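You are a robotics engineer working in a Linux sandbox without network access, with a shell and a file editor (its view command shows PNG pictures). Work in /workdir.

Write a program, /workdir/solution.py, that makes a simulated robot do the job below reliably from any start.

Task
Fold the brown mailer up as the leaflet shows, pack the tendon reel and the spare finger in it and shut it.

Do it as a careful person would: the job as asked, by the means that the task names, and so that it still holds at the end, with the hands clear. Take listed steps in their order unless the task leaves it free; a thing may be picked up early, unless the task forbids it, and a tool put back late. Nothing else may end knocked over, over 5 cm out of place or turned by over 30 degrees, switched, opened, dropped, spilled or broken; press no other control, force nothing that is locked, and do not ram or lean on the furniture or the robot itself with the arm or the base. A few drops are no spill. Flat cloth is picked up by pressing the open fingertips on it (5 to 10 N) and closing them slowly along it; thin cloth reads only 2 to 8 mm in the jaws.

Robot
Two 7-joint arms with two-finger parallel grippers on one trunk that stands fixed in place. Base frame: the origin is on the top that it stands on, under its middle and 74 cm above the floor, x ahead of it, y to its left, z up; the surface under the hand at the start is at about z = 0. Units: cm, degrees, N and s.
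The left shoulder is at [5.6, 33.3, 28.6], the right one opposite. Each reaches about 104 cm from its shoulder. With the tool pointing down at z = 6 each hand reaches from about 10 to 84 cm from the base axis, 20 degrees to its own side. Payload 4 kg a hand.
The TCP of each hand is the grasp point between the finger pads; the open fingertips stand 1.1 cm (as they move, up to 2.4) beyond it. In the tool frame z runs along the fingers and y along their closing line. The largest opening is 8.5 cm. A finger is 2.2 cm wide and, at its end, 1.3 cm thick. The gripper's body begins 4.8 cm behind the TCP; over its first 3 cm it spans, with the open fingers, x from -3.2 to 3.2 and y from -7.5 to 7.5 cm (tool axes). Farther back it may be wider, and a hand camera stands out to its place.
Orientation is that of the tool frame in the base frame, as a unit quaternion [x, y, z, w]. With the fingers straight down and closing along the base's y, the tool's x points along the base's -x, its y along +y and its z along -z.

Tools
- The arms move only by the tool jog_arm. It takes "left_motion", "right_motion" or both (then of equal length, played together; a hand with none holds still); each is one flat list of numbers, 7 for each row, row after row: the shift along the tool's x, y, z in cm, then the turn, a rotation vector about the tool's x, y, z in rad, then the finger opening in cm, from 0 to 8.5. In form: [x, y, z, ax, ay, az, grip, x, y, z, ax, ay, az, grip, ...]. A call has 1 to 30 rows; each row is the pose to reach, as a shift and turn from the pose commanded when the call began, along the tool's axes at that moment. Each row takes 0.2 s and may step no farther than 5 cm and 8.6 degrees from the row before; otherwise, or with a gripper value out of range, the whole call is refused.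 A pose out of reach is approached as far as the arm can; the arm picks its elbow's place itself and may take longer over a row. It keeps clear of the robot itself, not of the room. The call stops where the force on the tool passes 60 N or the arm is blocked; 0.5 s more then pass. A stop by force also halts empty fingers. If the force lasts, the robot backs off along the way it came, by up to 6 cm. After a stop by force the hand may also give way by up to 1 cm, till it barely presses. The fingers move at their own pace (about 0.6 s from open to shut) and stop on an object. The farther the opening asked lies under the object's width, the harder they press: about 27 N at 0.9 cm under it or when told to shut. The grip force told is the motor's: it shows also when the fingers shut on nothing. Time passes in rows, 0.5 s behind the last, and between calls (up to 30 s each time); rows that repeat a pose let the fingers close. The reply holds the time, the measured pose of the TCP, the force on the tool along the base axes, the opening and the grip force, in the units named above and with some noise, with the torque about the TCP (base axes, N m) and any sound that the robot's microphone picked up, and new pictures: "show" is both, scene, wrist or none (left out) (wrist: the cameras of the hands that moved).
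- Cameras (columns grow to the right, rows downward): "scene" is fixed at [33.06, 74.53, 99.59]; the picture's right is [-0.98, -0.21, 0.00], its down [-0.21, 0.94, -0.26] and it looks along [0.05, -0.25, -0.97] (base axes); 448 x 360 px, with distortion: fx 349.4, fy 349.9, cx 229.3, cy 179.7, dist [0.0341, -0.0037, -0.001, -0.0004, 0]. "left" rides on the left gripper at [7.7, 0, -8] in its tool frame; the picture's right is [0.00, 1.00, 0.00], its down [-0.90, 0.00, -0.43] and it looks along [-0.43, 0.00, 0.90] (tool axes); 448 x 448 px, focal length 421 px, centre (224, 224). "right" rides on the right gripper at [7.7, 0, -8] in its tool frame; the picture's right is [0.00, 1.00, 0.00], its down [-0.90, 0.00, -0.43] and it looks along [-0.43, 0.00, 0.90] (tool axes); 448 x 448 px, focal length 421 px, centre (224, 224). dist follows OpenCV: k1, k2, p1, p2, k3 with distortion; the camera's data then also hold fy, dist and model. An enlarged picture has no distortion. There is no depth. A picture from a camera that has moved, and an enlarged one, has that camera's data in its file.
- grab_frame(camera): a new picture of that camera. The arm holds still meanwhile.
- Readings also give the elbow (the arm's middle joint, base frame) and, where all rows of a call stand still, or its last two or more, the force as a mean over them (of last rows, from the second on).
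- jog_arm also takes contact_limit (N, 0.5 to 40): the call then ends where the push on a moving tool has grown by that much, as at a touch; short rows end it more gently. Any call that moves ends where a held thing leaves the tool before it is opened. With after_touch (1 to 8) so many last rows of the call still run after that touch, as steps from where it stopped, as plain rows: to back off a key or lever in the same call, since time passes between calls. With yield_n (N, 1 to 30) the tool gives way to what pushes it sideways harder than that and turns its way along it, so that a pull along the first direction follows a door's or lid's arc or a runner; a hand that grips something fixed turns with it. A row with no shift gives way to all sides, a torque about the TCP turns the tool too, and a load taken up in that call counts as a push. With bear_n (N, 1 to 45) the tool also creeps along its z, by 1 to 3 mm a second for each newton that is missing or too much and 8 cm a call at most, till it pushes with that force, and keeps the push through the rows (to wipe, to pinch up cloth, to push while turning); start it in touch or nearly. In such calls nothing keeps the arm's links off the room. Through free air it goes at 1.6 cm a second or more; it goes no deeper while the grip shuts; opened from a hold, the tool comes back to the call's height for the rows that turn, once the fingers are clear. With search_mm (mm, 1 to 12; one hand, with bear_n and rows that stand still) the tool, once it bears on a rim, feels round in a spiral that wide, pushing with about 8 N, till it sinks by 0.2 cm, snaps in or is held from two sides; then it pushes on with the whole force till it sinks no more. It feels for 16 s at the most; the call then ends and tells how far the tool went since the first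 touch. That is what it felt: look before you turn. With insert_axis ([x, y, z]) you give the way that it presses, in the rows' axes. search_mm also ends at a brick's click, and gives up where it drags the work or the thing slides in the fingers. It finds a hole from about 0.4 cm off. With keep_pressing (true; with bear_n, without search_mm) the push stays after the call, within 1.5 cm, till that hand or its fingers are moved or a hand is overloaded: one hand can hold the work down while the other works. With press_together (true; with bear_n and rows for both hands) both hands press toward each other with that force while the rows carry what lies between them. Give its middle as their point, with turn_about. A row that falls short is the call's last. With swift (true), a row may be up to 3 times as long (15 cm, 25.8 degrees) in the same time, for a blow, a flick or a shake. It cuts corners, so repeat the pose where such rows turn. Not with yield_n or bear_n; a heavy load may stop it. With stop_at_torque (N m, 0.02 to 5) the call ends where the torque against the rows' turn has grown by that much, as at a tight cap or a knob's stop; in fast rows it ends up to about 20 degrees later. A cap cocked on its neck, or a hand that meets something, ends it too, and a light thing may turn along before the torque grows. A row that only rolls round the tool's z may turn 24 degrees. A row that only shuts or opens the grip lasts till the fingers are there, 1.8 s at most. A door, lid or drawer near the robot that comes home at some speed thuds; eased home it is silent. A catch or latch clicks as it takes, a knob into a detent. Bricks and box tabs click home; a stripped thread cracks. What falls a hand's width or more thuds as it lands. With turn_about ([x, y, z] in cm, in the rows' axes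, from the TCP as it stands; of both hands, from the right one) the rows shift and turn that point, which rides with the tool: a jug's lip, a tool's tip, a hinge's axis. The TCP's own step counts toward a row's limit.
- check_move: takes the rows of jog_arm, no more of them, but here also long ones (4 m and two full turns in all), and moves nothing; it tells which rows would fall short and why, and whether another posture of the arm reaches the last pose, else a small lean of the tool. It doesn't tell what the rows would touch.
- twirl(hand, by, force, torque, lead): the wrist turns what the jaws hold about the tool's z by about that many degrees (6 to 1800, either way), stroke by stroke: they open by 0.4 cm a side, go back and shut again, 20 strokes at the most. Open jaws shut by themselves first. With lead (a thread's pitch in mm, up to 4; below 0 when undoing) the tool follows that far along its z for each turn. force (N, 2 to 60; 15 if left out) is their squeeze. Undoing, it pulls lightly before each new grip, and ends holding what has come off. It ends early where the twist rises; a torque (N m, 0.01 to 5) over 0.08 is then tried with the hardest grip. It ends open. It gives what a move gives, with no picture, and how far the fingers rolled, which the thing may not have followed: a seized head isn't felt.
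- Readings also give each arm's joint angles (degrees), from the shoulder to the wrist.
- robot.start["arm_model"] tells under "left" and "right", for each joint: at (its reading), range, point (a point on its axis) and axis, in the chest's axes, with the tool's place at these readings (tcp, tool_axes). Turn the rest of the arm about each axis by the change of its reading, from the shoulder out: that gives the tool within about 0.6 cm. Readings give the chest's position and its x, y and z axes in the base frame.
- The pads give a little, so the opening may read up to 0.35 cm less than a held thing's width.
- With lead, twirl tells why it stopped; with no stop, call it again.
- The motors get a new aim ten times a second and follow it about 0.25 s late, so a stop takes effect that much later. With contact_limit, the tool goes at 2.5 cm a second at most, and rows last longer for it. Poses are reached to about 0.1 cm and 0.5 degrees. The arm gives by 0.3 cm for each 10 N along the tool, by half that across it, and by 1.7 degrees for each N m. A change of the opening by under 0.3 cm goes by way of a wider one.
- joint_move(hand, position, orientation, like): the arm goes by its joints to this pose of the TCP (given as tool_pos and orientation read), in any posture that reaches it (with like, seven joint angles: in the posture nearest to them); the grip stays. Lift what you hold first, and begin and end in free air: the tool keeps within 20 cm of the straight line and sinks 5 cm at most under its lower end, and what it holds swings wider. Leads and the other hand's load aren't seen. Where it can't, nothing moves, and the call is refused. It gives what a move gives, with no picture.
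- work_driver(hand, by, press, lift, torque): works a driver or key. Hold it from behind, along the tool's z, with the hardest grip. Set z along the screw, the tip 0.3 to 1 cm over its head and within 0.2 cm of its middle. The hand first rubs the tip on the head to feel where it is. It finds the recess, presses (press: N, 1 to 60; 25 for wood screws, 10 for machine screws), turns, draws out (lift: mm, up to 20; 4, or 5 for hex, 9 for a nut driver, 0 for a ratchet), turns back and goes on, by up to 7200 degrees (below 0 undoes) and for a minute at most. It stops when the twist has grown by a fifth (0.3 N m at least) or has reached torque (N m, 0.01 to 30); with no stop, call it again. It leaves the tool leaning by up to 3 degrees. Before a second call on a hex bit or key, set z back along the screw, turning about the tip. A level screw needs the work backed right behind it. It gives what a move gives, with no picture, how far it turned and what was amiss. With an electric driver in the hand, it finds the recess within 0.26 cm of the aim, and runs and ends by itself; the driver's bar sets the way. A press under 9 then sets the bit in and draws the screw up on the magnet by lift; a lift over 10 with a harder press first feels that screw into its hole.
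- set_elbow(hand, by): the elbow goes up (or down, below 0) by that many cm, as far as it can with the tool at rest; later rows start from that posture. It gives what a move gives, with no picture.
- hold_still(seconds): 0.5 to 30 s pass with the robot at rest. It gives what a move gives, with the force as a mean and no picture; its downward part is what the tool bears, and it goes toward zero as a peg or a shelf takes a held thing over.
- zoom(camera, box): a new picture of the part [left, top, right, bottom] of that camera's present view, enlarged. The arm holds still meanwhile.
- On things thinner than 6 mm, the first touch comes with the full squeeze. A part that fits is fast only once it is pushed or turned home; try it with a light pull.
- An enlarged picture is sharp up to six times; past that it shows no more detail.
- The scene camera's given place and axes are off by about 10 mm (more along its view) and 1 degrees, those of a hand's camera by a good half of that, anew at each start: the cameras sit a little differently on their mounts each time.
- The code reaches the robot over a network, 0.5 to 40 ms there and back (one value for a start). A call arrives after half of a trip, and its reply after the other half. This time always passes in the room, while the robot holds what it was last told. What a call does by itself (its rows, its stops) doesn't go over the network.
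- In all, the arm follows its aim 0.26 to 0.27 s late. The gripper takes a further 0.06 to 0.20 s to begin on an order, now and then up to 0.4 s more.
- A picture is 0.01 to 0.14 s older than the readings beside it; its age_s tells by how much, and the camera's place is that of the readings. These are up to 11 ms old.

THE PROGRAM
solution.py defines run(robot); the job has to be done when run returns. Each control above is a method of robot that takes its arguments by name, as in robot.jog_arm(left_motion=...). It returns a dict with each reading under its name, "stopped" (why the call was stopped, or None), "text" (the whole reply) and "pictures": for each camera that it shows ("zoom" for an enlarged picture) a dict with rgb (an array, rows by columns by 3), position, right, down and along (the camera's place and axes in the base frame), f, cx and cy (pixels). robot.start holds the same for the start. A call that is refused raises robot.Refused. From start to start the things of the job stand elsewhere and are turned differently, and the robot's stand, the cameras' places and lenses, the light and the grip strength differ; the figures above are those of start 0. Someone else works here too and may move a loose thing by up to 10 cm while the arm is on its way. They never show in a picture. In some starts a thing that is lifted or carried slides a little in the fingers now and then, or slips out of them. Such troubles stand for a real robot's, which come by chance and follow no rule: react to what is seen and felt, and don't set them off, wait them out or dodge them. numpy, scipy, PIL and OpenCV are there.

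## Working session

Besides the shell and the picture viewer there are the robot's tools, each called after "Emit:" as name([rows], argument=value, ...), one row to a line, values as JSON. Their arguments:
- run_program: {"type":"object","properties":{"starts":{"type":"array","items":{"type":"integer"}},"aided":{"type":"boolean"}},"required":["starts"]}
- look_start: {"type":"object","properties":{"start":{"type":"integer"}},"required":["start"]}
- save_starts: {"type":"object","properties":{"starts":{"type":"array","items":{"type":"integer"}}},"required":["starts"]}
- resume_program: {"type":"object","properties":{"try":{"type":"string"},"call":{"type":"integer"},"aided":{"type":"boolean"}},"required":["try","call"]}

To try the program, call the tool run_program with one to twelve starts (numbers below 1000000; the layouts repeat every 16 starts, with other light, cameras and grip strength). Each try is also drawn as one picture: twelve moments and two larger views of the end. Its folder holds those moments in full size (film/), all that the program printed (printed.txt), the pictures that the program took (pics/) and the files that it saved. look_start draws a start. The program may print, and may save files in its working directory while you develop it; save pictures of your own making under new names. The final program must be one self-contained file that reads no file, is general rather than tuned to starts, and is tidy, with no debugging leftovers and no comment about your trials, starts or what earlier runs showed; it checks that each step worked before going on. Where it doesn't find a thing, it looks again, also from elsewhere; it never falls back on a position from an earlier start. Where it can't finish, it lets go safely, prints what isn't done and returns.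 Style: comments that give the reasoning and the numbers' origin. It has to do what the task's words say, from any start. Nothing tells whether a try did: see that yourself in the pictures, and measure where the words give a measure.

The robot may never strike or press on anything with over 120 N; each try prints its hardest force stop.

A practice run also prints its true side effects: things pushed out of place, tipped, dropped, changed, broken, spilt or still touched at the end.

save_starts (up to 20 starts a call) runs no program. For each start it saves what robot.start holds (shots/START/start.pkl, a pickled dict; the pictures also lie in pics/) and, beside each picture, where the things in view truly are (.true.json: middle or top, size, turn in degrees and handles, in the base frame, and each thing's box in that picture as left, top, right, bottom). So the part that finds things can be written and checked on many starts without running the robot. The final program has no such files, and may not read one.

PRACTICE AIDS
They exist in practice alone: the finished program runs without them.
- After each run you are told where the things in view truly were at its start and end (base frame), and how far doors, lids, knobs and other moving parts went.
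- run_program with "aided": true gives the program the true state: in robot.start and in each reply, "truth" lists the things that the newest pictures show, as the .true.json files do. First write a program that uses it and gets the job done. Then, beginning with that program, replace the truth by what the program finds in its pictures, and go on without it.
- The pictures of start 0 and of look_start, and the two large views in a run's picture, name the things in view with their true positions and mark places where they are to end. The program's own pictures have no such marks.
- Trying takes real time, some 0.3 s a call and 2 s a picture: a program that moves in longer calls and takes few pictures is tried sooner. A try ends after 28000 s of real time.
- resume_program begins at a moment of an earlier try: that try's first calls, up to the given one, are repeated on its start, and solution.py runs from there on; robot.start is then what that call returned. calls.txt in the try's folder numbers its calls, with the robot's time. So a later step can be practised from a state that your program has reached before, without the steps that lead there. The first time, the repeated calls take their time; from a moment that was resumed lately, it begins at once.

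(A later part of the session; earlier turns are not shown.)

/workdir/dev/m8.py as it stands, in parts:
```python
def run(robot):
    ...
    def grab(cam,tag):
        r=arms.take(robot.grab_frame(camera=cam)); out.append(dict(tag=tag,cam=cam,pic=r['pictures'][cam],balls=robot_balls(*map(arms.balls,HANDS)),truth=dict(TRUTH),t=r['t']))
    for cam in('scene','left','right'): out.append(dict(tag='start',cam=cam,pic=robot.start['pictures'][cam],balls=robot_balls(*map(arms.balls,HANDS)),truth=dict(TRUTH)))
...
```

```bash
cd /workdir && cat src/c_plan.py src/d_arms.py src/e_views.py
```

```text
# ---------------------------------------------------------------------------- the room

Table = namedtuple('Table', 'yaw low high')        # extent along its own axes; its +Y is towards the wall
Thing = namedtuple('Thing', 'site size')           # lying on the table: (x, y, yaw) and its box


def to_local(site, points):
    return (np.asarray(points, float) - [site[0], site[1], 0]) @ rot(Z, site[2])


def box_distance(points, low, high):
    beyond = np.maximum(np.subtract(low, points), points - high)
    return norm(np.maximum(beyond, 0)) + np.minimum(beyond.max(-1), 0)


def rod_distance(points, a, b, radius):
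    a, b = np.array(a, float), np.array(b, float)
    along = np.clip((points - a) @ (b - a) / ((b - a) @ (b - a)), 0, 1)
    return norm(points - a - along[..., None] * (b - a)) - radius


class Room:
    """Distance to everything that must not be touched, kept on a grid."""
    CORNER, CELL, SHAPE = np.array([-66, -105, 0.]), 1.5, (112, 141, 56)

    def __init__(self, table=None, leaflet=None):
        self.table, self.leaflet = table, leaflet
        self.points = p = self.CORNER + np.moveaxis(np.indices(self.SHAPE, 'f4'), 0, -1) * self.CELL
        parts = [rod_distance(p, shoulder - 40 * Z, shoulder, 4.7) for shoulder in SHOULDER.values()]
        parts += [np.maximum(norm(p[..., :2] + (1.5, 0)) - 4.6, p[..., 2] - 9),   # the trunk's foot,
                  box_distance(p, (-12, -3, 8), (8, 3, 13)),                   # its bracket
                  rod_distance(p, (-1, 0, 10), (-22, 0, 75), 3.5)]            # and its pole
        if leaflet is not None:                                               # an easel leaning back
            q = to_local(leaflet, p)
            parts.append(np.maximum(box_distance(q, (-21.3, -9.8, -9), (21.3, 300, 27)),
                                    -(q[..., 1] + 9.8) * 0.87 + q[..., 2] * 0.49))
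        if table is not None:
            # The wall is behind the table, and other furniture, with things on it, may stand at its ends.
            q = to_local((0, 0, table.yaw), p)
            end = np.minimum(table.high[0] - q[..., 0], q[..., 0] - table.low[0])
            parts += [table.high[1] + 1 - q[..., 1], np.maximum(end + 3, q[..., 2] - 20), np.maximum(end + 10, q[..., 2] - 38)]
        self.fixed = self.grid = np.minimum.reduce(parts).astype('f4')

    def set_things(self, things):
        self.grid = self.fixed.copy()
        for thing in things:
            q = to_local(thing.site, self.points[:, :, :12])
            half = np.array(thing.size) / 2
            near = box_distance(q, -half * [1, 1, 9], half * [1, 1, 2])
            self.grid[:, :, :12] = np.minimum(self.grid[:, :, :12], near)

    def gap(self, points):
        index = np.moveaxis((np.asarray(points) - self.CORNER) / self.CELL, -1, 0)
        return ndimage.map_coordinates(self.grid, index, order=1, mode='nearest')

    def arm_gap(self, balls):
        """The two balls next to the shoulder are left out: they always overlap its own column."""
        keep = np.r_[:len(BALLS) + 5, -3:0]
        return (self.gap(balls[..., keep, :]) - ARM_RADII[keep]).min(-1)

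    def on_table(self, points):
        """How far inside the table's edge."""
        q = to_local((0, 0, self.table.yaw), points)[..., :2]
        return np.minimum(q - self.table.low, self.table.high - q).min(-1)


# ---------------------------------------------------------------------------- choosing strokes and sites

def placed(sites, poses):
    """Poses of the mailer frame in the base frame; arrays of sites and of poses broadcast."""
    sites = np.asarray(sites, float)
    turn = rot(Z, sites[..., 2])
    return Pose(apply(turn, poses.p) + sites * [1, 1, 0], turn @ poses.R, poses.grip)


def picked(poses, *index):
    return Pose(*(part[index] for part in poses))


def comfort(room, hand, poses):
    """Least margin of each pose, to the joints' limits and (less 1 cm) to the room."""
    ease = posture(hand, poses.p, poses.R)[2]
    fine = ease > 0
    balls = arm_balls(hand, poses.p[fine], poses.R[fine], np.broadcast_to(poses.grip, ease.shape)[fine])[0]
    ease[fine] = np.minimum(ease[fine], room.arm_gap(balls) - 1)
    return ease


def margins(room, step, sites, worker, wanted=0.):
    """Margins of a step's strokes and of its holds at each site; over 3 cm is as good as any.

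    Whatever has fallen below the wanted margin is not looked at any further.
    """
    strokes = np.tile(np.minimum(3 * step.stroke_room, 3), (len(sites), 1))
    for key in range(step.keys.p.shape[1]):
        i, j = np.nonzero(strokes > wanted)
        strokes[i, j] = np.minimum(strokes[i, j], comfort(room, worker, placed(sites[i], picked(step.keys, j, key))))
    if not step.may_hold:
        return strokes, np.full((len(sites), 1), 3.)
    holds = np.minimum(3 * step.hold_room, 3) * ((strokes > wanted) @ (2 * step.apart > wanted))
    for poses in (step.hovers, step.hold_poses):
        i, j = np.nonzero(holds > wanted)
        poses = placed(sites[i], picked(poses, j))
        holds[i, j] = np.minimum(holds[i, j], comfort(room, OTHER[worker], poses))
    pressing = np.array([hold.kind in ('base', 'flap') for hold in step.holds])[j]
    holds[i, j] = np.minimum(holds[i, j], np.where(pressing, room.on_table(poses.p + poses.R[..., 2] * 2) - 4.5, 3))
    return strokes, holds


def best_margin(room, step, sites, wanted):
    """For each site, the margin of the step's best pair of stroke and hold."""
    best = np.full(len(sites), -9.)
    for worker, k in itertools.product(HANDS, range(0, len(sites), 300)):
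        strokes, holds = margins(room, step.prepare(), sites[k:k + 300], worker, wanted)
        for i in np.nonzero((strokes.max(1) > wanted) & (holds.max(1) > wanted))[0]:
            best[k + i] = max(best[k + i], np.minimum(np.minimum(strokes[i, :, None], holds[i]), 2 * step.apart).max())
    return best


Plan = namedtuple('Plan', 'margin worker stroke hold')


def plans(room, step, site, held=None):
    """The ways to do a step where the mailer lies, best first; `held` is the (hand, hold) in use."""
    @functools.cache
    def working(worker, i):
        poses = placed(site, stacked(step.strokes[i]))
        return comfort(room, worker, poses).min(), arm_balls(worker, *poses)[0][::4]

    options = []
    for worker in HANDS:
        (strokes,), (holds,) = margins(room, step.prepare(), site[None], worker)
        for i in np.nonzero(strokes > 0)[0]:
            strokes[i] = min(strokes[i], working(worker, i)[0])
        pairs = np.minimum(np.minimum(strokes[:, None], holds), 2 * step.apart)
        merit = pairs + 0.15 * (strokes[:, None] + holds + np.minimum(step.apart, 4)) - step.twist / 60
        merit -= 0.03 * lean_of(step.keys.R[:, 2, None])          # upright is surer
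        if step.may_hold:
            merit -= 0.01 * lean_of(step.hold_poses.R)
            merit += [held is not None and held[0] != worker and held[1] is hold for hold in step.holds]
        options += [(-merit[i, j], pairs[i, j], worker, i, j) for i, j in zip(*np.nonzero(pairs > 0))]
    for _, margin, worker, i, j in sorted(options)[:200]:
        if step.may_hold:
            one, other = working(worker, i)[1], arm_balls(OTHER[worker], *placed(site, step.holds[j].pose))[0]
            links = slice(len(BALLS), None)
            if min(balls_gap(one, ARM_RADII, other[links], LINK_RADII).min(),
                   balls_gap(one[:, links], LINK_RADII, other, ARM_RADII).min()) < 2.5:
                continue
        yield Plan(margin, worker, step.strokes[i], step.holds[j])


class Slides:
    """All the sites that the card can be slid to without brushing anything, and the ways there."""
    REACH, CELL, TURN = 32, 1.0, 5

    def __init__(self, room, site, folds):
        self.room = room
        rim = np.concatenate([on_panel(name, along_outline(panel.outline, 3), folds) for name, panel in PANELS.items()])
        self.rim = rim[np.unique((rim / 1.5).round(), axis=0, return_index=True)[1]]
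        steps = np.arange(-self.REACH, self.REACH + 1) * self.CELL
        # A flat blank can only be drawn along under the fingertips, which does not turn it.
        turns = np.arange(0, 360, self.TURN) if 'front wall' in folds else [0]
        self.sites = site + np.stack(np.meshgrid(steps, steps, turns, indexing='ij'), -1)
        # A card that starts close to something may keep that distance at first.
        self.start = np.array(site, float)
        self.least = min(self.clearance(self.start) - 0.15, 1.2)
        free = np.stack([self.is_free(layer) for layer in np.moveaxis(self.sites, 2, 0)], -1)
        index = np.arange(free.size).reshape(free.shape)
        links = []
        for move in itertools.product((-1, 0, 1), repeat=3):
            if move > (0, 0, 0) and abs(move[2]) < len(turns):
                neighbour = np.roll(index, move, (0, 1, 2))
                both = free & free.flat[neighbour]
                both[[0, -1]] = both[:, [0, -1]] = False
                cost = norm(np.multiply(move, (self.CELL, self.CELL, self.TURN * 0.2)))
                links.append((index[both], neighbour[both], np.full(both.sum(), cost)))
        a, b, cost = map(np.concatenate, zip(*links))
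        self.cost, self.previous = dijkstra(sparse.csr_matrix((cost, (a, b)), shape=(free.size,) * 2), False,
                                            index[self.REACH, self.REACH, 0], return_predecessors=True)
        self.coarse = (index[2::3, 2::3, ::2] if len(turns) > 1 else index[::2, ::2]).ravel()
        self.sites = self.sites.reshape(-1, 3)

    def clearance(self, sites):
        return self.room.gap(to_world(sites[..., None, :], self.rim)).min(-1)

    def is_free(self, sites):
        corners = to_world(sites[..., None, :], np.pad(PANELS['base'].outline, ((0, 0), (0, 1))))
        support = self.room.on_table(corners)
        away = norm((sites - self.start)[..., :2]) + abs(wrap((sites - self.start)[..., 2])) * 0.2
        free = (support.mean(-1) > 4) | (away < 6)
        free[free] = self.clearance(sites[free]) > np.minimum(self.least + 0.08 * away[free], 1.2)
        return free

    def route(self, goal):
        """Sites along the way to one of self.sites, with the grid's stairs cut off."""
        cells = [goal]
        while self.previous[cells[-1]] >= 0:
            cells.append(self.previous[cells[-1]])
        sites = self.sites[cells[::-1]]
        sites[:, 2] = np.unwrap(sites[:, 2], period=360)
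        route, k = [sites[0]], 0
        while k < len(sites) - 1:
            for j in range(len(sites) - 1, k, -1):
                line = np.linspace(sites[k], sites[j], j - k + 1)[1:]
                if j == k + 1 or self.is_free(line).all():
                    break
            route += list(line)
            k = j
        return np.array(route)


def better_site(room, slides, steps, wanted):
    """The index of the reachable site that suits the longest run of the coming steps, or None."""
    cells = slides.coarse[np.isfinite(slides.cost[slides.coarse])]
    cells = cells[slides.clearance(slides.sites[cells]) > min(slides.least, 1.2)]
    least, runs = np.full(len(cells), 2.), []
    for step in steps:
        least = np.minimum(least, best_margin(room, step, slides.sites[cells], wanted))
        cells, least = cells[least > wanted], least[least > wanted]
        if not len(cells):
            break
        order = np.argsort(slides.cost[cells] * 0.02 - least)
        runs.append(cells[order[:45:3]])
        cells, least = cells[order[:1500]], least[order[:1500]]
    for count in range(len(runs), 0, -1):                         # so far the arms were looked at one by one
        for cell in runs[count - 1]:
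            found = (next(plans(room, step, slides.sites[cell]), None) for step in steps[:count])
            if all(plan and plan.margin > wanted for plan in found):
                return cell
    return None


# ---------------------------------------------------------------------------- ways through free air

def polar(hand, pose):
    """A pose as heading and distance from the arm's column, height, lean (2) and roll.

    The roll is counted as the last joint counts it, so that straight lines in these numbers
    never run through that joint's end.
    """
    offset, axis = pose.p - SHOULDER[hand], pose.R[:, 2]
    lean = lean_of(pose.R) * -axis[:2] / (norm(axis[:2]) + 1e-12)
    straight = leaned(pose.R, lean + 1e-12, -norm(lean))
    elbow, wrist, _ = posture(hand, pose.p, pose.R)
    joint = heading((wrist - elbow) @ pose.R)
    roll = joint + wrap(heading(straight[:, 0]) - heading(offset) - joint)
    return np.array([heading(offset), norm(offset[:2]), pose.p[2], *lean, roll])


def from_polar(hand, rows, grip):
    rows = np.asarray(rows, float)
    p = SHOULDER[hand] * [1, 1, 0] + rot(Z, rows[:, 0])[..., 0] * rows[:, 1:2] + rows[:, 2:3] * Z
    lean = Rotation.from_rotvec(np.radians(np.stack([-rows[:, 4], rows[:, 3], 0 * rows[:, 0]], -1))).as_matrix()
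    return Pose(p, lean @ upright(rows[:, 0] + rows[:, 5]), np.full(len(rows), grip))


POLAR_CM = np.array([0.75, 1, 1, 0.5, 0.5, 0.4])                 # what a unit of each is worth as a way


def polar_line(a, b):
    return np.linspace(a, b, int(norm((b - a) * POLAR_CM) / 1.5) + 2)[1:]


def air_route(room, hand, start, goal, other_balls, card_dots, load=()):
    """Poses from start to goal that keep clear of everything, or None.

    Tried in turn: straight, up and over, and two random trees grown towards each other.  `load`
    are balls (x, y, z, radius) in the tool frame.  Next to its ends a way need be no roomier
    than they are.
    """
    ends = np.array([polar(hand, start), polar(hand, goal)])
    load = np.reshape(load, (-1, 4))

    def gaps(rows):
        poses = from_polar(hand, rows, goal.grip)
        balls, ease = arm_balls(hand, *poses)
        found = [ease + 1.5, room.arm_gap(balls), balls_gap(balls, ARM_RADII, other_balls, ARM_RADII) - 0.5,
                 (balls[..., 2] - ARM_RADII).min(-1) - 0.5, [hand_gap(Pose(*pose), card_dots) for pose in zip(*poses)]]
        if len(load):
            carried = poses.p[:, None] + load[:, :3] @ np.swapaxes(poses.R, -1, -2)
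            found += [(room.gap(carried) - load[:, 3]).min(-1), balls_gap(carried, load[:, 3], other_balls, ARM_RADII),
                      balls_gap(carried, load[:, 3], card_dots, np.zeros(len(card_dots)))]
        return np.transpose(found)

    at_ends = gaps(ends)
    if at_ends[1, 2] < -0.5:                                      # the other arm is where this one is to go
        return None

    def free_run(a, b):
        """The rows from a towards b, as far as they are free."""
        rows = polar_line(a, b)
        away = norm((rows[:, None] - ends) * POLAR_CM)
        wanted = np.minimum((at_ends + 0.05 * away[..., None]).min(1), 1.6) - 0.15
        return rows[np.logical_and.accumulate((gaps(rows) >= wanted).all(1))]

    def is_free(a, b):
        return len(free_run(a, b)) == len(polar_line(a, b))

    def grown():
        random = np.random.default_rng(0)
        trees = [[[end]] for end in ends]                         # each node is its way from the root
        for k in range(300):
            aim = ends[random.integers(2)] + (random.normal(size=6) * [30, 12, 6, 16, 16, 50] + [0, 0, 14, 0, 0, 0]) * random.random()
            met = []
            for tree in trees[::(-1) ** k]:
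                way = min(tree, key=lambda way: norm((way[-1] - aim) * POLAR_CM))
                run = free_run(way[-1], aim)
                if not len(run):
                    break
                tree.append(way + [run[-1]])
                met.append(tree[-1])
                if len(met) == 2 and np.allclose(run[-1], aim):
                    there, back = met[::(-1) ** k]
                    return there + back[-2::-1]
                aim = run[-1]
        return None

    simple = [ends] + [[ends[0], *(np.r_[end[:2], max(end[2], height), end[3:]] for end in ends), ends[1]]
                       for height in (ends[:, 2].max() + 3, 20, 28, 36)]
    corners = next((way for way in simple if all(map(is_free, way, way[1:]))), None)
    corners = grown() if corners is None else corners
    if corners is None:
        return None
    rows, k = [], 0
    while k < len(corners) - 1:                                   # leave out the corners that are not needed
        j = next(j for j in range(len(corners) - 1, k, -1) if j == k + 1 or is_free(corners[k], corners[j]))
        rows, k = rows + list(polar_line(corners[k], corners[j])), j
    return [Pose(*pose) for pose in zip(*from_polar(hand, rows, goal.grip))]


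def resting_poses(room, hand, near, avoid):
    """High, upright poses for an idle hand that keep clear of these arm balls, nearest first."""
    rows = np.array(list(itertools.product(range(-150, 151, 12), (30, 38, 46, 54), (27, 34), [0], [0], (-90, 0, 90))))
    poses = from_polar(hand, rows, near.grip)
    balls = arm_balls(hand, *poses)[0]
    margin = np.minimum(comfort(room, hand, poses), balls_gap(balls[:, None], ARM_RADII, avoid, ARM_RADII).min(1) / 2.5)
    cost = norm((rows - polar(hand, near)) * POLAR_CM) - 12 * np.minimum(margin, 4)
    return [Pose(*(part[k] for part in poses)) for k in np.argsort(cost) if margin[k] > 1.5]


# ---------------------------------------------------------------------------- driving the arms

class Arms:
    """The robot's controls in terms of poses in the base frame."""

    def __init__(self, robot):
        self.robot, self.reading, self.clicks = robot, robot.start, 0
        self.aim = {hand: self.pose(hand) for hand in HANDS}     # what each hand was last told
        self.pressing = None                                      # (hand, force) while one holds the card down
        self.carrying = False

    def pose(self, hand):
        return Pose(np.array(self.reading[f'{hand}_tool_pos'], float),
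                    Rotation.from_quat(self.reading[f'{hand}_orientation']).as_matrix(),
                    float(np.clip(self.reading[f'{hand}_grip_width'], 0, OPEN)))

    def force(self, hand):
        return np.array(self.reading.get(f'{hand}_mean force', self.reading[f'{hand}_wrist_force']), float)

    def torque(self, hand):
        """About the TCP, in N cm."""
        return np.array(self.reading[f'{hand}_wrist_torque'], float) * 100

    def balls(self, hand):
        return arm_balls(hand, *self.pose(hand), np.array(self.reading[f'{hand}_elbow'], float))[0]

    def take(self, reading):
        self.clicks += 'click' in reading['text']
        if 'left_tool_pos' in reading:
            self.reading = reading
        return reading

    def settle(self, hand, turn=False):
        """Count from where the hand is.  After a stop the robot does so too, also for its turn."""
        pose, aim = self.pose(hand), self.aim[hand]
        self.aim[hand] = Pose(pose.p, pose.R if turn else aim.R, aim.grip)

    def move(self, hand, poses, stride=4.6, swing=8.2, **options):
        """Run through these poses, a row each or more if far apart.  Returns why it stopped."""
        if self.pressing and self.pressing[0] == hand:
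            self.pressing = None
        while poses:
            origin, rows = self.aim[hand], []
            for pose in poses:
                last = rows[-1] if rows else origin
                turn = rotvec(last.R.T @ pose.R)
                count = int(max(norm(pose.p - last.p) / stride, np.degrees(norm(turn)) / swing)) + 1
                rows += [Pose(last.p + (pose.p - last.p) * share, last.R @ Rotation.from_rotvec(turn * share).as_matrix(), pose.grip)
                         for share in np.arange(1, count + 1) / count]
            batch = list(itertools.takewhile(lambda row: norm(rotvec(origin.R.T @ row.R)) < 2.6, rows[:30]))
            motion = [float(value) for row in batch
                      for value in (*(row.p - origin.p) @ origin.R, *rotvec(origin.R.T @ row.R), row.grip)]
            reading = self.take(self.robot.jog_arm(**{f'{hand}_motion': motion}, **options))
            self.aim[hand], poses, stopped = batch[-1], rows[len(batch):], reading['stopped']
            if 'out of reach' in reading['text'] and norm(self.pose(hand).p - batch[-1].p) > 0.5:
                stopped = stopped or 'out of reach'
            if stopped:
                self.settle(hand, True)
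                if 'held thing left' not in stopped or self.carrying:
                    return stopped
                # Also told when fingertips merely come off the card: go on from the nearest row.
                poses = rows[np.argmin([norm(row.p - self.aim[hand].p) for row in batch]):]
                if self.pressing:
                    self.settle(self.pressing[0], True)
                    self.keep_pressing(*self.pressing)
            elif 'bear_n' in options:
                # The robot has crept on by itself, and its aim lies ahead by what the arm gives.
                way = origin.R @ options['insert_axis']
                give = options['bear_n'] * (0.015 + 0.015 * (way @ origin.R[:, 2]) ** 2)
                crept = way * ((self.pose(hand).p - batch[-1].p) @ way + give)
                self.aim[hand], *poses = [row._replace(p=row.p + crept) for row in [batch[-1]] + poses]
        return None

    def raise_elbow(self, hand):
        """The elbow drifts sideways over long ways; the planner counts on its being up."""
        pose = self.pose(hand)
        if norm(posture(hand, pose.p, pose.R)[0] - self.reading[f'{hand}_elbow']) > 6:
            self.take(self.robot.set_elbow(hand=hand, by=6))
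            print('   elbow', hand, posture(hand, pose.p, pose.R)[0], self.reading[f'{hand}_elbow'])  #dev

    def shift(self, hand, by, **options):
        return self.move(hand, [self.aim[hand]._replace(p=self.aim[hand].p + by)], **options)

    def grip(self, hand, opening):
        self.move(hand, [self.aim[hand]._replace(grip=opening)] * 5)

    def touch(self, hand, by, force, stride=0.2):
        """Go slowly until something is felt."""
        return self.shift(hand, by, stride=stride, contact_limit=force) is not None

    def bear(self, hand, poses, force, way=-Z, **options):
        """Run through poses while the robot keeps up a push."""
        return self.move(hand, poses, bear_n=force, insert_axis=(way @ self.aim[hand].R).tolist(), **options)


    def keep_pressing(self, hand, force, pose=None):
        self.bear(hand, [pose or self.aim[hand]] * (4 if pose else 8), force, keep_pressing=True)
        self.pressing = hand, force

# ---------------------------------------------------------------------------- pictures

CAMERA_AT = np.array([7.7, 0, -8])                               # a hand's camera, in the tool frame
CAMERA_AXES = np.array([[0, 1, 0], [-0.903, 0, -0.43], [-0.43, 0, 0.903]]).T
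COLUMNS = np.array([(*shoulder[:2], z, 5.0) for shoulder in SHOULDER.values() for z in range(2, 33, 5)]
                   + [(-1.5, 0, 3, 5.5), (-7, 0, 10.5, 4.5), (-1, 0, 10.5, 4.5), (5, 0, 10.5, 4.5)]
                   + [(-1 - 21 * share, 0, 10 + 65 * share, 3.8) for share in np.linspace(0, 1, 15)])


class Camera:
    """A pinhole camera among balls (x, y, z, radius) that hide things from it."""

    def __init__(self, p, R, balls, f=421., centre=(224, 224), size=(448, 448)):
        self.p, self.R, self.f, self.centre, self.size = np.array(p, float), np.array(R, float), f, np.array(centre) - 0.5, np.array(size)
        self.balls = balls[norm(balls[:, :3] - self.p) > balls[:, 3] + 1.5]
        self.error = np.zeros(6)          # of its mount: shift in cm and turn in degrees, along its own axes

    def placed(self, error=None):
        error = self.error if error is None else error
        return self.p + self.R @ error[:3], self.R @ Rotation.from_rotvec(np.radians(error[3:])).as_matrix()

    def pixels(self, points, error=None):
        p, R = self.placed(error)
        q = (points - p) @ R
        return q[..., :2] / np.maximum(q[..., 2:], 0.01) * self.f + self.centre

    def on_level(self, pixels, z):
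        """Where the rays through these pixels meet the level z."""
        p, R = self.placed()
        rays = np.insert((pixels - self.centre) / self.f, 2, 1, -1) @ R.T
        return p + rays * (z - p[2]) / np.minimum(rays[..., 2:], -1e-3)

    def sees(self, points, border=6):
        """Which points are in the picture and not behind the robot."""
        pixels = self.pixels(points)
        seen = ((pixels > border) & (pixels < self.size - 1 - border)).all(-1)
        rays, centres = points[seen] - self.p, self.balls[:, :3] - self.p
        along = np.clip(unit(rays) @ centres.T, 0, norm(rays)[:, None])
        missed = (centres ** 2).sum(-1) - 2 * along * (unit(rays) @ centres.T) + along ** 2
        seen[seen] = (missed > (self.balls[:, 3] + 0.5) ** 2).all(-1)
        return seen


def robot_balls(*arms):
    return np.concatenate([COLUMNS] + [np.column_stack([balls, ARM_RADII]) for balls in arms])


def hand_camera(pose, balls):
    return Camera(pose.p + pose.R @ CAMERA_AT, pose.R @ CAMERA_AXES, balls)


def looking_poses(target, distance):
    """Open hands all round whose camera has the target a little above the middle of its picture."""
    R = np.array([leaned(upright(yaw), upright(yaw)[:, 0], lean) for yaw in range(0, 360, 20) for lean in (-20, 0, 20)])
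    ray = unit(CAMERA_AXES @ (0, -0.08, 1))
    return Pose(target - R @ (CAMERA_AT + ray * distance), R, np.full(len(R), OPEN))
```

```bash
cd /workdir && cat src/g_job.py dev/aid.py dev/tables.py dev/m1.py
```

```text
# ---------------------------------------------------------------------------- the job

class Job:
    def __init__(self, robot):
        self.arms = Arms(robot)
        self.room = self.site = None
        self.folds = {}
        self.held = None                  # (hand, hold) while the card is being held
        self.anchor = None                # the holder's pose and the site when it first touched

    # ------------------------------------------------------------------ getting about

    def card_dots(self):
        return raised_dots({}) if self.site is None else to_world(self.site, raised_dots(self.folds))

    def fly(self, hand, route):
        """Take the hand along a way through free air."""
        arms = self.arms
        # The route's poses are 1.5 cm apart: take longer strides except next to its ends.
        rows = [pose for k, pose in enumerate(route, 1 - len(route))
                if k % (2 if min(-k, k + len(route)) < 7 else 3) == 0]
        arms.settle(hand)
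        stopped = arms.move(hand, rows)
        there = arms.pose(hand)
        if stopped or norm(there.p - route[-1].p) > 1 or norm(rotvec(there.R.T @ route[-1].R)) > 0.06:
            raise Trouble(f'the {hand} hand did not get where it was sent ({stopped or "out of reach"})')
        arms.raise_elbow(hand)
        arms.settle(hand)

    def try_flights(self, flights, load=()):
        """Do these (hand, goal) flights one after the other, provided that there is a way for all."""
        poses = {hand: self.arms.pose(hand) for hand in HANDS}
        balls = {hand: self.arms.balls(hand) for hand in HANDS}
        routes = []
        for hand, goal in flights:
            routes.append(air_route(self.room, hand, poses[hand], goal, balls[OTHER[hand]], self.card_dots(), load))
            if routes[-1] is None:
                return False
            poses[hand], balls[hand] = goal, arm_balls(hand, *goal)[0]
        for (hand, _), route in zip(flights, routes):
            self.fly(hand, route)
        return True

    def asides(self, hand, poses):
        """A few flights that put an idle hand where the other one can take these poses."""
        avoid = np.concatenate([arm_balls(OTHER[hand], *poses)[0], self.arms.balls(OTHER[hand])[None]])
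        return [(hand, pose) for pose in resting_poses(self.room, hand, self.arms.aim[hand], avoid)[:45:15]]

    def travel(self, hand, goal, load=(), then=None):
        """Fly one hand, with the other one stepping aside if it is in the way there or of the poses `then`."""
        then = stacked([goal]) if then is None else then
        clear = balls_gap(self.arms.balls(OTHER[hand]), ARM_RADII, arm_balls(hand, *then)[0], ARM_RADII).min() > 3
        return ((clear and self.try_flights([(hand, goal)], load))
                or any(self.try_flights([aside, (hand, goal)], load) for aside in self.asides(OTHER[hand], then)))

    def meet(self, goals):
        """Fly both hands to their goals, in whichever order leaves room."""
        orders = [[(hand, goals[hand]) for hand in order] for order in (HANDS, HANDS[::-1])]
        return (any(self.try_flights(order) for order in orders)
                or any(self.try_flights([aside, first, second]) for first, second in orders
                       for aside in self.asides(second[0], stacked([first[1]]))))

    # ------------------------------------------------------------------ holding the card

    def take_hold(self, hand, hold, force):
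        arms = self.arms
        pose = placed(self.site, hold.pose)
        if hold.kind in ('pinch', 'lid'):
            astride = backed_off(placed(self.site, hold.hover), -7)
            if arms.move(hand, [astride], contact_limit=5):
                raise Trouble('a finger met the edge that it was to pass')
            arms.move(hand, [pose._replace(grip=3.5)] + [pose] * 5)
            self.anchor = pose, self.site
        else:
            arms.move(hand, [pose._replace(p=pose.p + Z * 0.7)], stride=1.5)
            if not arms.touch(hand, -1.3 * Z, 2.5):
                raise Trouble('nothing to hold down where the card should be')
            self.anchor = arms.pose(hand), self.site
            arms.keep_pressing(hand, force)
            self.even_out(hand, force)
        self.held = hand, hold
        self.follow_holder()

    def even_out(self, hand, force):
        """The arm twists under load: share the push between both tips and take out any drag."""
        arms = self.arms
        for _ in range(3):
            pose, push, aim = arms.pose(hand), arms.force(hand), arms.aim[hand]
            tip = pose.p + pose.R[:, 2] * tip_z(pose.grip)
            axis = unit(np.cross(pose.R[:, 1], Z))
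            torque = (arms.torque(hand) - np.cross(tip - pose.p, push)) @ axis
            if abs(torque) < 0.8 * force and norm(push[:2]) < 0.15 * force:
                break
            turn = rot(axis, torque * 0.02)                       # the wrist gives 0.017 degrees per N cm
            evened = Pose(tip + turn @ (aim.p - tip) + push * [1, 1, 0] / 35, turn @ aim.R, aim.grip)
            arms.keep_pressing(hand, force, evened)

    def follow_holder(self):
        """The card goes with the fingers that hold it, which give a little under load."""
        (then, site), now = self.anchor, self.arms.pose(self.held[0])
        turn = wrap(heading(now.R @ then.R.T @ X))
        tips = [pose.p + pose.R[:, 2] * tip_z(now.grip) for pose in (then, now)]
        centre = tips[1] + rot(Z, turn) @ (site * [1, 1, 0] - tips[0])
        self.site = np.array([*centre[:2], site[2] + turn])

    def let_go(self):
        if not self.held:
            return
        arms, (hand, hold) = self.arms, self.held
        arms.settle(hand)
        if hold.kind in ('pinch', 'lid'):
            arms.move(hand, [arms.aim[hand]._replace(grip=3.5)] * 3 + [backed_off(placed(self.site, hold.hover), -7)] * 2)
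        else:
            arms.bear(hand, [arms.aim[hand]] * 6, 2.5)            # ease off first, or the card is flicked along
            self.follow_holder()
            arms.shift(hand, Z * 1.5, stride=0.5)
        self.held = None
        arms.move(hand, [placed(self.site, hold.hover)], stride=2)

    def slide(self, route):
        """Draw the card along these sites, taking a new hold wherever the last one runs out."""
        arms, dots, k = self.arms, raised_dots(self.folds), 0
        unheld = raised_dots(self.folds, set(PANELS) - {'front wall'})
        pinched = 'front wall' in self.folds
        holds = [hold for hold in HOLDS if hold.kind in (('pinch',) if pinched else ('base', 'flap'))
                 and min(hand_gap(hold.pose._replace(grip=hold.hover.grip), dots, slice(2, None)),
                         hand_gap(hold.pose, unheld), hand_gap(hold.hover, dots)) > 0.4]
        poses = placed(route[:, None], stacked([hold.pose for hold in holds]))
        support = 9 if pinched else self.room.on_table(poses.p + poses.R[..., 2] * 2) - 4.5
        margin = {hand: np.minimum(comfort(self.room, hand, poses), support) for hand in HANDS}
        while k < len(route) - 1:
            options = []
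            for hand in HANDS:
                least = np.minimum.accumulate(margin[hand][k:])
                options += [(run - 1, min(least[run - 1, j], 3) - holds[j].pose.R[2, 2] * 4, hand, j)
                            for j, run in enumerate((least > 0.3).sum(0)) if run > 1]
            if not options:
                raise Trouble('no hand can slide the card any further')
            run, _, hand, j = max(options)
            self.let_go()
            way = Pose(poses.p[k:k + run + 1, j], poses.R[k:k + run + 1, j], OPEN)
            if not self.travel(hand, placed(self.site, holds[j].hover), then=way):
                raise Trouble('no free way to the card')
            self.take_hold(hand, holds[j], 8)
            # Aim at the planned sites, whatever the hold has done to the card.
            aim = arms.aim[hand]
            grasp = Pose(to_local(self.site, aim.p), rot(Z, -self.site[2]) @ aim.R, aim.grip)
            rows = [placed(site, grasp) for site in route[k + 1:k + run + 1]]
            if pinched:
                arms.move(hand, [row._replace(p=row.p + Z * 0.1) for row in rows] + rows[-1:])
            else:
                arms.bear(hand, [aim._replace(p=row.p) for row in rows], 8, stride=0.5)
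            self.follow_holder()
            self.let_go()
            k += run

    # ------------------------------------------------------------------ bending

    def press_edge(self, hand, beside, out, push):
        """Slide a fingertip along the table until it presses on the card's edge.

        The card is 2.4 mm thick and the arm finds its aim to 1 mm, so the tip's height is set by
        force: it bears lightly on the table, where the arm gives 1 cm for 33 N.
        """
        arms = self.arms
        arms.move(hand, [beside._replace(p=beside.p + Z * 0.6)], stride=1.5)
        if not arms.touch(hand, -1.0 * Z, 2.5):
            raise Trouble('the table was not felt beside the card')
        table = arms.pose(hand).p[2]
        lightly = min(0.5 * push, 4)
        arms.shift(hand, Z * (arms.force(hand)[2] - lightly) / 33)
        arms.shift(hand, -out * 0.8, stride=0.4)
        for attempt in range(6):
            force, above = arms.force(hand), arms.pose(hand).p[2] - table
            self.eyes.probe(f'h{above:.2f}')  #dev
            if above > CARD / 2:
                return False
            # More than this, and the push might all be the table's friction.
            if attempt and 0.8 < force[2] < push and force @ out > max(0.6 * force[2] + 0.3 * push, 0.7 * push):
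                return True
            rise = (force[2] - lightly) / 33 - max(above, 0) * (force[2] < 0.8)
            arms.bear(hand, [arms.aim[hand]._replace(p=arms.aim[hand].p + Z * rise)] * 10, push, -out)
        return True

    def start_flap(self, hand, lift, beside):
        """Lift a flat flap by its edge until it stays a little above the table.

        Returns where the tool met the edge, or None if the edge slipped off.
        """
        arms, turn = self.arms, rot(Z, self.site[2])
        out = turn @ lift.out
        pressing = self.press_edge(hand, beside, out, lift.push)
        felt, edge, carried = arms.pose(hand), arms.aim[hand], False
        if pressing:
            give = lift.push / 22                                 # arm and card give 1 cm for 22 N
            arc = [edge._replace(p=edge.p + out * give + turn @ swung(
                       lift, {name: share * angle for name, angle in lift.top.items()}, give))
                   for share in np.r_[np.arange(0.04, 0.6, 0.05), 0.7, 0.85, 1, 1, 1]]
            if lift.panel != 'tuck flap':
                arms.bear(hand, arc, lift.push, -out)
            else:                                                 # a constant push would buckle the lid
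                arms.move(hand, arc)
            carried = norm(arms.force(hand)) > 2
            self.eyes.probe('top', True)  #dev
            arms.move(hand, [*arc[-4:-8:-1], arc[-7]._replace(p=arc[-7].p + out * (give + 2.2))])
        arms.move(hand, [beside._replace(p=felt.p + out * 1.8 + Z * 0.7)])
        arms.settle(hand)
        self.eyes.probe('rest', True)  #dev
        return felt.p if carried else None

    def stroke(self, step, plan):
        arms, hand = self.arms, plan.worker
        path = [placed(self.site, pose) for pose in plan.stroke]
        if step.kind == 'side':
            # The holder tilts the card about the far side's crease.
            out, level = rot(Z, self.site[2]) @ X * SIGN[step.subject], arms.aim[OTHER[hand]]
            tilt = self.site * [1, 1, 0] - out * HALF_X, rot(np.cross(out, Z), SIDE_TILT)
            path = [swivelled(pose, *tilt) for pose in path]
        if step.kind == 'side':
            arms.move(OTHER[hand], [swivelled(level, *tilt)] * 2, swing=1)
            arms.move(hand, [path[1]], stride=1.5)
            arms.bear(hand, [arms.aim[hand]] * 12, 3.5, -out)
            self.eyes.probe('edge', True)  #dev
            offset, path = out * ((arms.aim[hand].p - path[2].p) @ out + 0.2), path[3:]
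        elif step.kind == 'wall':
            lift = LIFTS[step.subject]
            for _ in range(4):
                felt = self.start_flap(hand, lift, path[1])
                if felt is not None:
                    break
            else:
                raise Trouble('the edge kept slipping off the finger')
            # Take the edge anew, now well up on the finger, and go on from where it is felt.
            out, offset = rot(Z, self.site[2]) @ lift.out, felt - path[2].p
            path[7] = path[7]._replace(p=path[7].p + out * 0.3)
            arms.move(hand, [pose._replace(p=pose.p + offset) for pose in path[4:8]], stride=2.5)
            arms.bear(hand, [arms.aim[hand]] * 9, 0.7 * lift.push, -out)
            self.eyes.probe('again')  #dev
            offset, path = offset + out * ((arms.aim[hand].p - path[7].p - offset) @ out + 0.3), path[8:]
        else:
            if arms.move(hand, [path[1]], contact_limit=5):
                raise Trouble('the finger met the card too early')
            offset, path = 0, path[2:]
        if step.kind == 'upright':
            # Near 150 degrees the ears come up against the sides; from there on it takes force and time.
            lowest = np.argmin([pose.p[2] for pose in path])
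            arms.move(hand, path[:lowest])
            arms.bear(hand, [arms.aim[hand]] * 60, 35)
            self.eyes.probe('press', True)  #dev
            path = path[lowest:]
        self.eyes.note(step, plan, offset)
        stopped = self.eyes.run(hand, [pose._replace(p=pose.p + offset) for pose in path])
        if step.kind == 'side':
            arms.move(OTHER[hand], [level] * 2, swing=1)
        if stopped:
            raise Trouble(stopped)

    def bend(self, step, coming):
        plan = next(plans(self.room, step, self.site, self.held), None)
        if plan is None or plan.margin < (0.8 if self.folds else 0.2):
            self.let_go()
            slides = Slides(self.room, self.site, self.folds)
            cell = better_site(self.room, slides, coming, 0.9)
            if cell is not None:
                self.slide(slides.route(cell))
                self.eyes.find_card()
            plan = next(plans(self.room, step, self.site), None)
            if plan is None:
                raise Trouble('no place where both hands can work on the card')
        for plan in itertools.islice(plans(self.room, step, self.site, self.held), 0, 24, 6):
            holder, start = OTHER[plan.worker], placed(self.site, plan.stroke[0])
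            if plan.hold is None:
                self.let_go()
                if self.travel(plan.worker, start, then=placed(self.site, stacked(some(plan.stroke, 9)))):
                    break
                continue
            if self.held and self.held[0] == holder and self.held[1] is plan.hold and self.try_flights([(plan.worker, start)]):
                break
            self.let_go()
            if self.meet({plan.worker: start, holder: placed(self.site, plan.hold.hover)}):
                self.take_hold(holder, plan.hold, 25 if plan.hold.kind == 'rim' else 36)
                break
        else:
            raise Trouble('no free way to the card')
        self.stroke(step, plan)
        self.folds = step.after
        if self.held:
            self.follow_holder()


# ======================= development stand-ins (truth) =======================
import pickle,os,time
from PIL import Image
np.set_printoptions(precision=2,suppress=True,linewidth=200)
TRUTH={}
def _take(self,r,old=Arms.take):
    for t in r.get('truth') or []:
        if t['name']!='lid': TRUTH[t['name'].replace('brown mailer ','')]=dict(t,at=r.get('t'))
    if r.get('stopped') and 'as much as was asked' not in r['stopped']: print('   stop:',r['stopped'][:150])
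    for ln in r['text'].split('\n'):
        if 'out of reach' in ln or 'sound' in ln.lower() or 'click' in ln: print('   ~',ln[:200])
    NCALL[0]+=1
    return old(self,r)
NCALL=[-1]
Arms.take=_take
SHORT=lambda n:''.join(w[0] for w in n.split()) if n not in('lid','left lid wing','right lid wing') else {'lid':'lid','left lid wing':'lwing','right lid wing':'rwing'}[n]
def angles(): return ' '.join(f"{SHORT(k)}={t['now']:.0f}" for k,t in sorted(TRUTH.items()) if 'now' in t and abs(t['now'])>.6)
def tsite(n): t=TRUTH[n]; return np.array([*t['centre'][:2],t['yaw']],float)
class Eyes:
    def __init__(s,job): s.job=job; job.arms.take(job.arms.robot.start); s.k=0; s.chunk=99
    def find_card(s):
        s.snap(); j=s.job; t=tsite('brown mailer')
        if j.site is not None: print('  site error',to_local(j.site,t*[1,1,0])[:2],wrap(t[2]-j.site[2]).round(1))
        j.site=t; print('  ',s.changes())
    def snap(s,name=None,half=17):
        a=s.job.arms; j=s.job
        if not hasattr(s,'sc'): s.sc=a.take(a.robot.grab_frame(camera='scene'))['pictures']['scene']
        if j.site is None: return
        p=s.sc; d=to_world(j.site,[0,2,5])-p['position']; z=d@p['along']; u=p['f']*(d@p['right'])/z+p['cx']; v=p['f']*(d@p['down'])/z+p['cy']; w=p['f']*half/z
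        r=a.take(a.robot.zoom(camera='scene',box=[int(b) for b in(max(0,u-w),max(0,v-w*.8),min(448,u+w),min(360,v+w*.8))]))
        s.k+=1; Image.fromarray(r['pictures']['zoom']['rgb']).save(f'z{s.k:02d}{name or ""}.png')
    def note(s,step,plan,offset):
        s.snap(); print('  ',s.changes()); j=s.job; R=plan.stroke[2].R; hold=plan.hold or HOLDS[0]._replace(kind='none'); H=hold.pose
        print(f'{step.subject}: {plan.worker} margin {plan.margin:.1f} axis',-R[:,2],'cam',R[:,0],'tip',plan.stroke[2].p+R[:,2]*2.4,'| hold',hold.kind,H.p+H.R[:,2]*2,-H.R[:,2],'| offset',rot(Z,-j.site[2])@(offset+np.zeros(3)),'call',NCALL[0])
    def run(s,hand,path):
        a=s.job.arms; j=s.job
        for k in range(0,len(path),s.chunk):
            st=a.move(hand,path[k:k+s.chunk])
            if s.chunk<99:
                F=a.force(hand); e=a.pose(hand).p-a.aim[hand].p
                if getattr(s,'pics',0): s.snap()
                print(f'   {min(k+s.chunk,len(path))}/{len(path)} z{s.k} F',(F@rot(Z,j.site[2])).round(1),'err',e@rot(Z,j.site[2]),'g %.2f'%a.pose(hand).grip,s.changes(),'H',(a.force(OTHER[hand])@rot(Z,j.site[2])).round(0))
            if st: return st
    def changes(s):
        now=dict(w.split('=') for w in angles().split()); t=tsite('brown mailer'); j=s.job
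        now['e']=','.join('%.1f'%v for v in (*to_local(j.site,t*[1,1,0])[:2],wrap(t[2]-j.site[2])))
        old=getattr(s,'old',{}); s.old=now
        return ' '.join(f'{k}={now.get(k,0)}' for k in sorted({*now,*old}) if now.get(k)!=old.get(k))
    def probe(s,label,look=False):
        j=s.job; a=j.arms; h=OTHER[j.held[0]]; F=a.force(h)@rot(Z,j.site[2])
        if look: a.take(a.robot.grab_frame(camera='scene'))
        print(f' [{label} {F.round(1)}',angles() if look else '',end=']\n' if label=='rest' else ']',flush=True)
    def report(s,label):
        s.snap(label.replace(' ','_')); j=s.job; t=tsite('brown mailer')
        print(f'== {label} t={j.arms.reading["t"]:.0f} call {NCALL[0]} z{s.k}:',angles(),'| site',j.site,'err',to_local(j.site,t*[1,1,0])[:2],wrap(t[2]-j.site[2]).round(1),TRUTH['brown mailer'].get('tilt'),flush=True)
def aided_job(robot,layout=None):
    job=Job(robot); job.eyes.snap()
    if layout is None: layout=min(LAY,key=lambda k:norm(LAY[k]['brown mailer']-tsite('brown mailer')))
    job.room=Room(table_of(layout),LEAF.get(layout) or LAY[layout]['leaflet'])
    job.room.set_things([Thing(tsite(n) if n in TRUTH else LAY[layout][n],z) for n,z in(('tendon reel',(5,5,1.7)),('spare finger',(11.5,1.8,1.9))) if n in TRUTH or n in LAY[layout]])
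    job.site=tsite('brown mailer'); return job
def save(job,k):
    h=job.held and (job.held[0],[i for i,x in enumerate(HOLDS) if x is job.held[1]][0])
    pickle.dump(dict(k=k,site=job.site,folds=job.folds,call=NCALL[0],held=h,anchor=job.anchor and (tuple(job.anchor[0]),job.anchor[1]),aim={h:tuple(p) for h,p in job.arms.aim.items()},truth=TRUTH,extra=getattr(job,'extra',None)),open(f'state{k}.pkl','wb'))
def resumed(robot,layout):
    import base64
    d=pickle.loads(base64.b64decode(STATE)); TRUTH.update(d['truth']); job=Job(robot); NCALL[0]=d['call']
    job.room=Room(table_of(layout),LEAF.get(layout) or LAY[layout]['leaflet'])
    if d['k']<=11: job.room.set_things([Thing(LAY[layout][n],z) for n,z in(('tendon reel',(5,5,1.7)),('spare finger',(11.5,1.8,1.9)))])
    job.site,job.folds=d['site'],d['folds']; job.held=d['held'] and (d['held'][0],HOLDS[d['held'][1]]); job.anchor=d['anchor'] and (Pose(*d['anchor'][0]),d['anchor'][1])
    job.arms.aim={h:Pose(*p) for h,p in d['aim'].items()}; job.extra=d['extra']
    return job,d['k']
STATE=None
def ft(job,label=''):
    a=job.arms; M=rot(Z,job.site[2]); r=a.reading; out=f'{label:8s}'
    for h in HANDS:
        P=a.pose(h); out+=f" {h[0]}: tip{to_local(job.site,P.p+P.R[:,2]*tip_z(P.grip))} F{(a.force(h)@M).round(1)} T{(np.array(r[h+'_wrist_torque'])@M*100).round(0)}"
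    print(out,flush=True)
# (yaw, low, high) per layout, rough
U1={0:86,1:88,2:88,3:88,4:90,5:76,6:86,7:88,8:86,9:86,10:86,11:76,12:60,15:86}
def table_of(s):
    s%=16
    if s==13: return Table(-90,np.array([-48,-7.]),np.array([72,63.]))
    if s==14: return Table(90,np.array([-61,-31.]),np.array([59,39.]))
    return Table(-135,np.array([-U1[s],-29.]),np.array([120-U1[s],41.]))
LEAF={4:(58,17,-135),14:(-25,-22,90)}

LAY={0: {'brown mailer': (23.5, 43.9, -108), 'tendon reel': (57.8, 48.8, 62), 'spare finger': (43.0, 64.9, -116), 'leaflet': (61.1, 22.2, -132)}, 1: {'brown mailer': (24.4, 38.9, -125), 'tendon reel': (54.5, 49.3, 73), 'spare finger': (43.5, 65.4, -147), 'leaflet': (57.0, 15.4, -140)}, 2: {'brown mailer': (27.5, 43.4, -108), 'tendon reel': (49.2, 59.3, 172), 'spare finger': (38.3, 64.7, -44), 'leaflet': (57.6, 15.3, -138)}, 3: {'brown mailer': (27.3, 42.4, -99), 'tendon reel': (54.5, 58.3, -154), 'spare finger': (38.5, 62.0, 118), 'leaflet': (56.8, 19.4, -128)}, 4: {'brown mailer': (29.5, 40.4, 173), 'tendon reel': (62.4, 61.5, -93), 'spare finger': (40.8, 59.9, 36)}, 5: {'brown mailer': (28.1, 37.4, 152), 'tendon reel': (47.4, 46.3, 112), 'spare finger': (35.7, 58.2, -154), 'leaflet': (45.4, 5.0, -139)}, 6: {'brown mailer': (28.7, 44.7, -84), 'tendon reel': (58.1, 48.9, -175), 'spare finger': (49.9, 63.7, -88), 'leaflet': (53.2, 13.4, -126)}, 7: {'brown mailer': (27.7, 42.6, -152), 'tendon reel': (55.9, 53.7, -5), 'spare finger': (44.3, 64.1, 22), 'leaflet': (58.0, 20.4, -123)}, 8: {'brown mailer': (21.5, 45.5, -120), 'tendon reel': (47.4, 50.9, -120), 'spare finger': (42.9, 65.3, 176), 'leaflet': (51.0, 6.7, -138)}, 9: {'brown mailer': (26.4, 39.6, -158), 'tendon reel': (55.7, 57.7, -153), 'spare finger': (52.3, 42.0, 34), 'leaflet': (59.7, 15.3, -138)},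 10: {'brown mailer': (27.9, 39.6, -151), 'tendon reel': (53.4, 45.9, -89), 'spare finger': (43.7, 64.9, -131), 'leaflet': (58.6, 16.8, -135)}, 11: {'brown mailer': (24.4, 33.0, -64), 'tendon reel': (29.9, 56.1, 11), 'spare finger': (46.9, 53.6, -49), 'leaflet': (47.5, 7.9, -124)}, 12: {'brown mailer': (17.5, 20.1, -76), 'tendon reel': (40.1, 41.9, -162), 'spare finger': (27.2, 47.2, -86), 'leaflet': (47.7, 7.7, -130)}, 13: {'brown mailer': (12.5, 10.9, -80), 'tendon reel': (18.9, 32.5, -85), 'spare finger': (33.0, 35.0, -45), 'leaflet': (49.2, 5.1, -93)}, 14: {'brown mailer': (19.0, -21.0, 99), 'tendon reel': (28.0, -43.8, 81), 'spare finger': (19.8, -55.6, -101)}, 15: {'brown mailer': (28.1, 41.9, -109), 'tendon reel': (53.7, 51.0, 12), 'spare finger': (45.7, 66.3, 177), 'leaflet': (61.9, 21.8, -141)}}
def goto(job,site):
    job.let_go(); n=int(max(norm((np.array(site)-job.site)[:2]),abs(wrap(site[2]-job.site[2]))/5))+2
    job.slide(np.linspace(job.site,[*site[:2],job.site[2]+wrap(site[2]-job.site[2])],n)); job.eyes.find_card()
def run(robot):
    job,k0=resumed(robot,LAYOUT) if STATE else (aided_job(robot),0); steps=leaflet_steps()
    job.folds=steps[k0].before
    for k in range(k0,LAST):
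        step=steps[k]
        job.eyes.chunk=CHUNK.get(k,99)
        job.eyes.pics=True
        if k in GOTO: goto(job,GOTO[k])
        job.bend(step,steps[k:11] if k<11 else steps[k:]); job.eyes.report(step.subject); save(job,k+1)
        if step.subject in TRUTH and TRUTH[step.subject]['now']<35: return
    job.let_go(); job.arms.take(robot.hold_still(seconds=5)); job.eyes.report('end')
CHUNK={14:3}; LAST=15; GOTO={}
```

```bash
cd /workdir && sed -i "s/,t=r\['t'\]))/))/" dev/m8.py && ./build dev/m8.py
```

```text
(no output)
```

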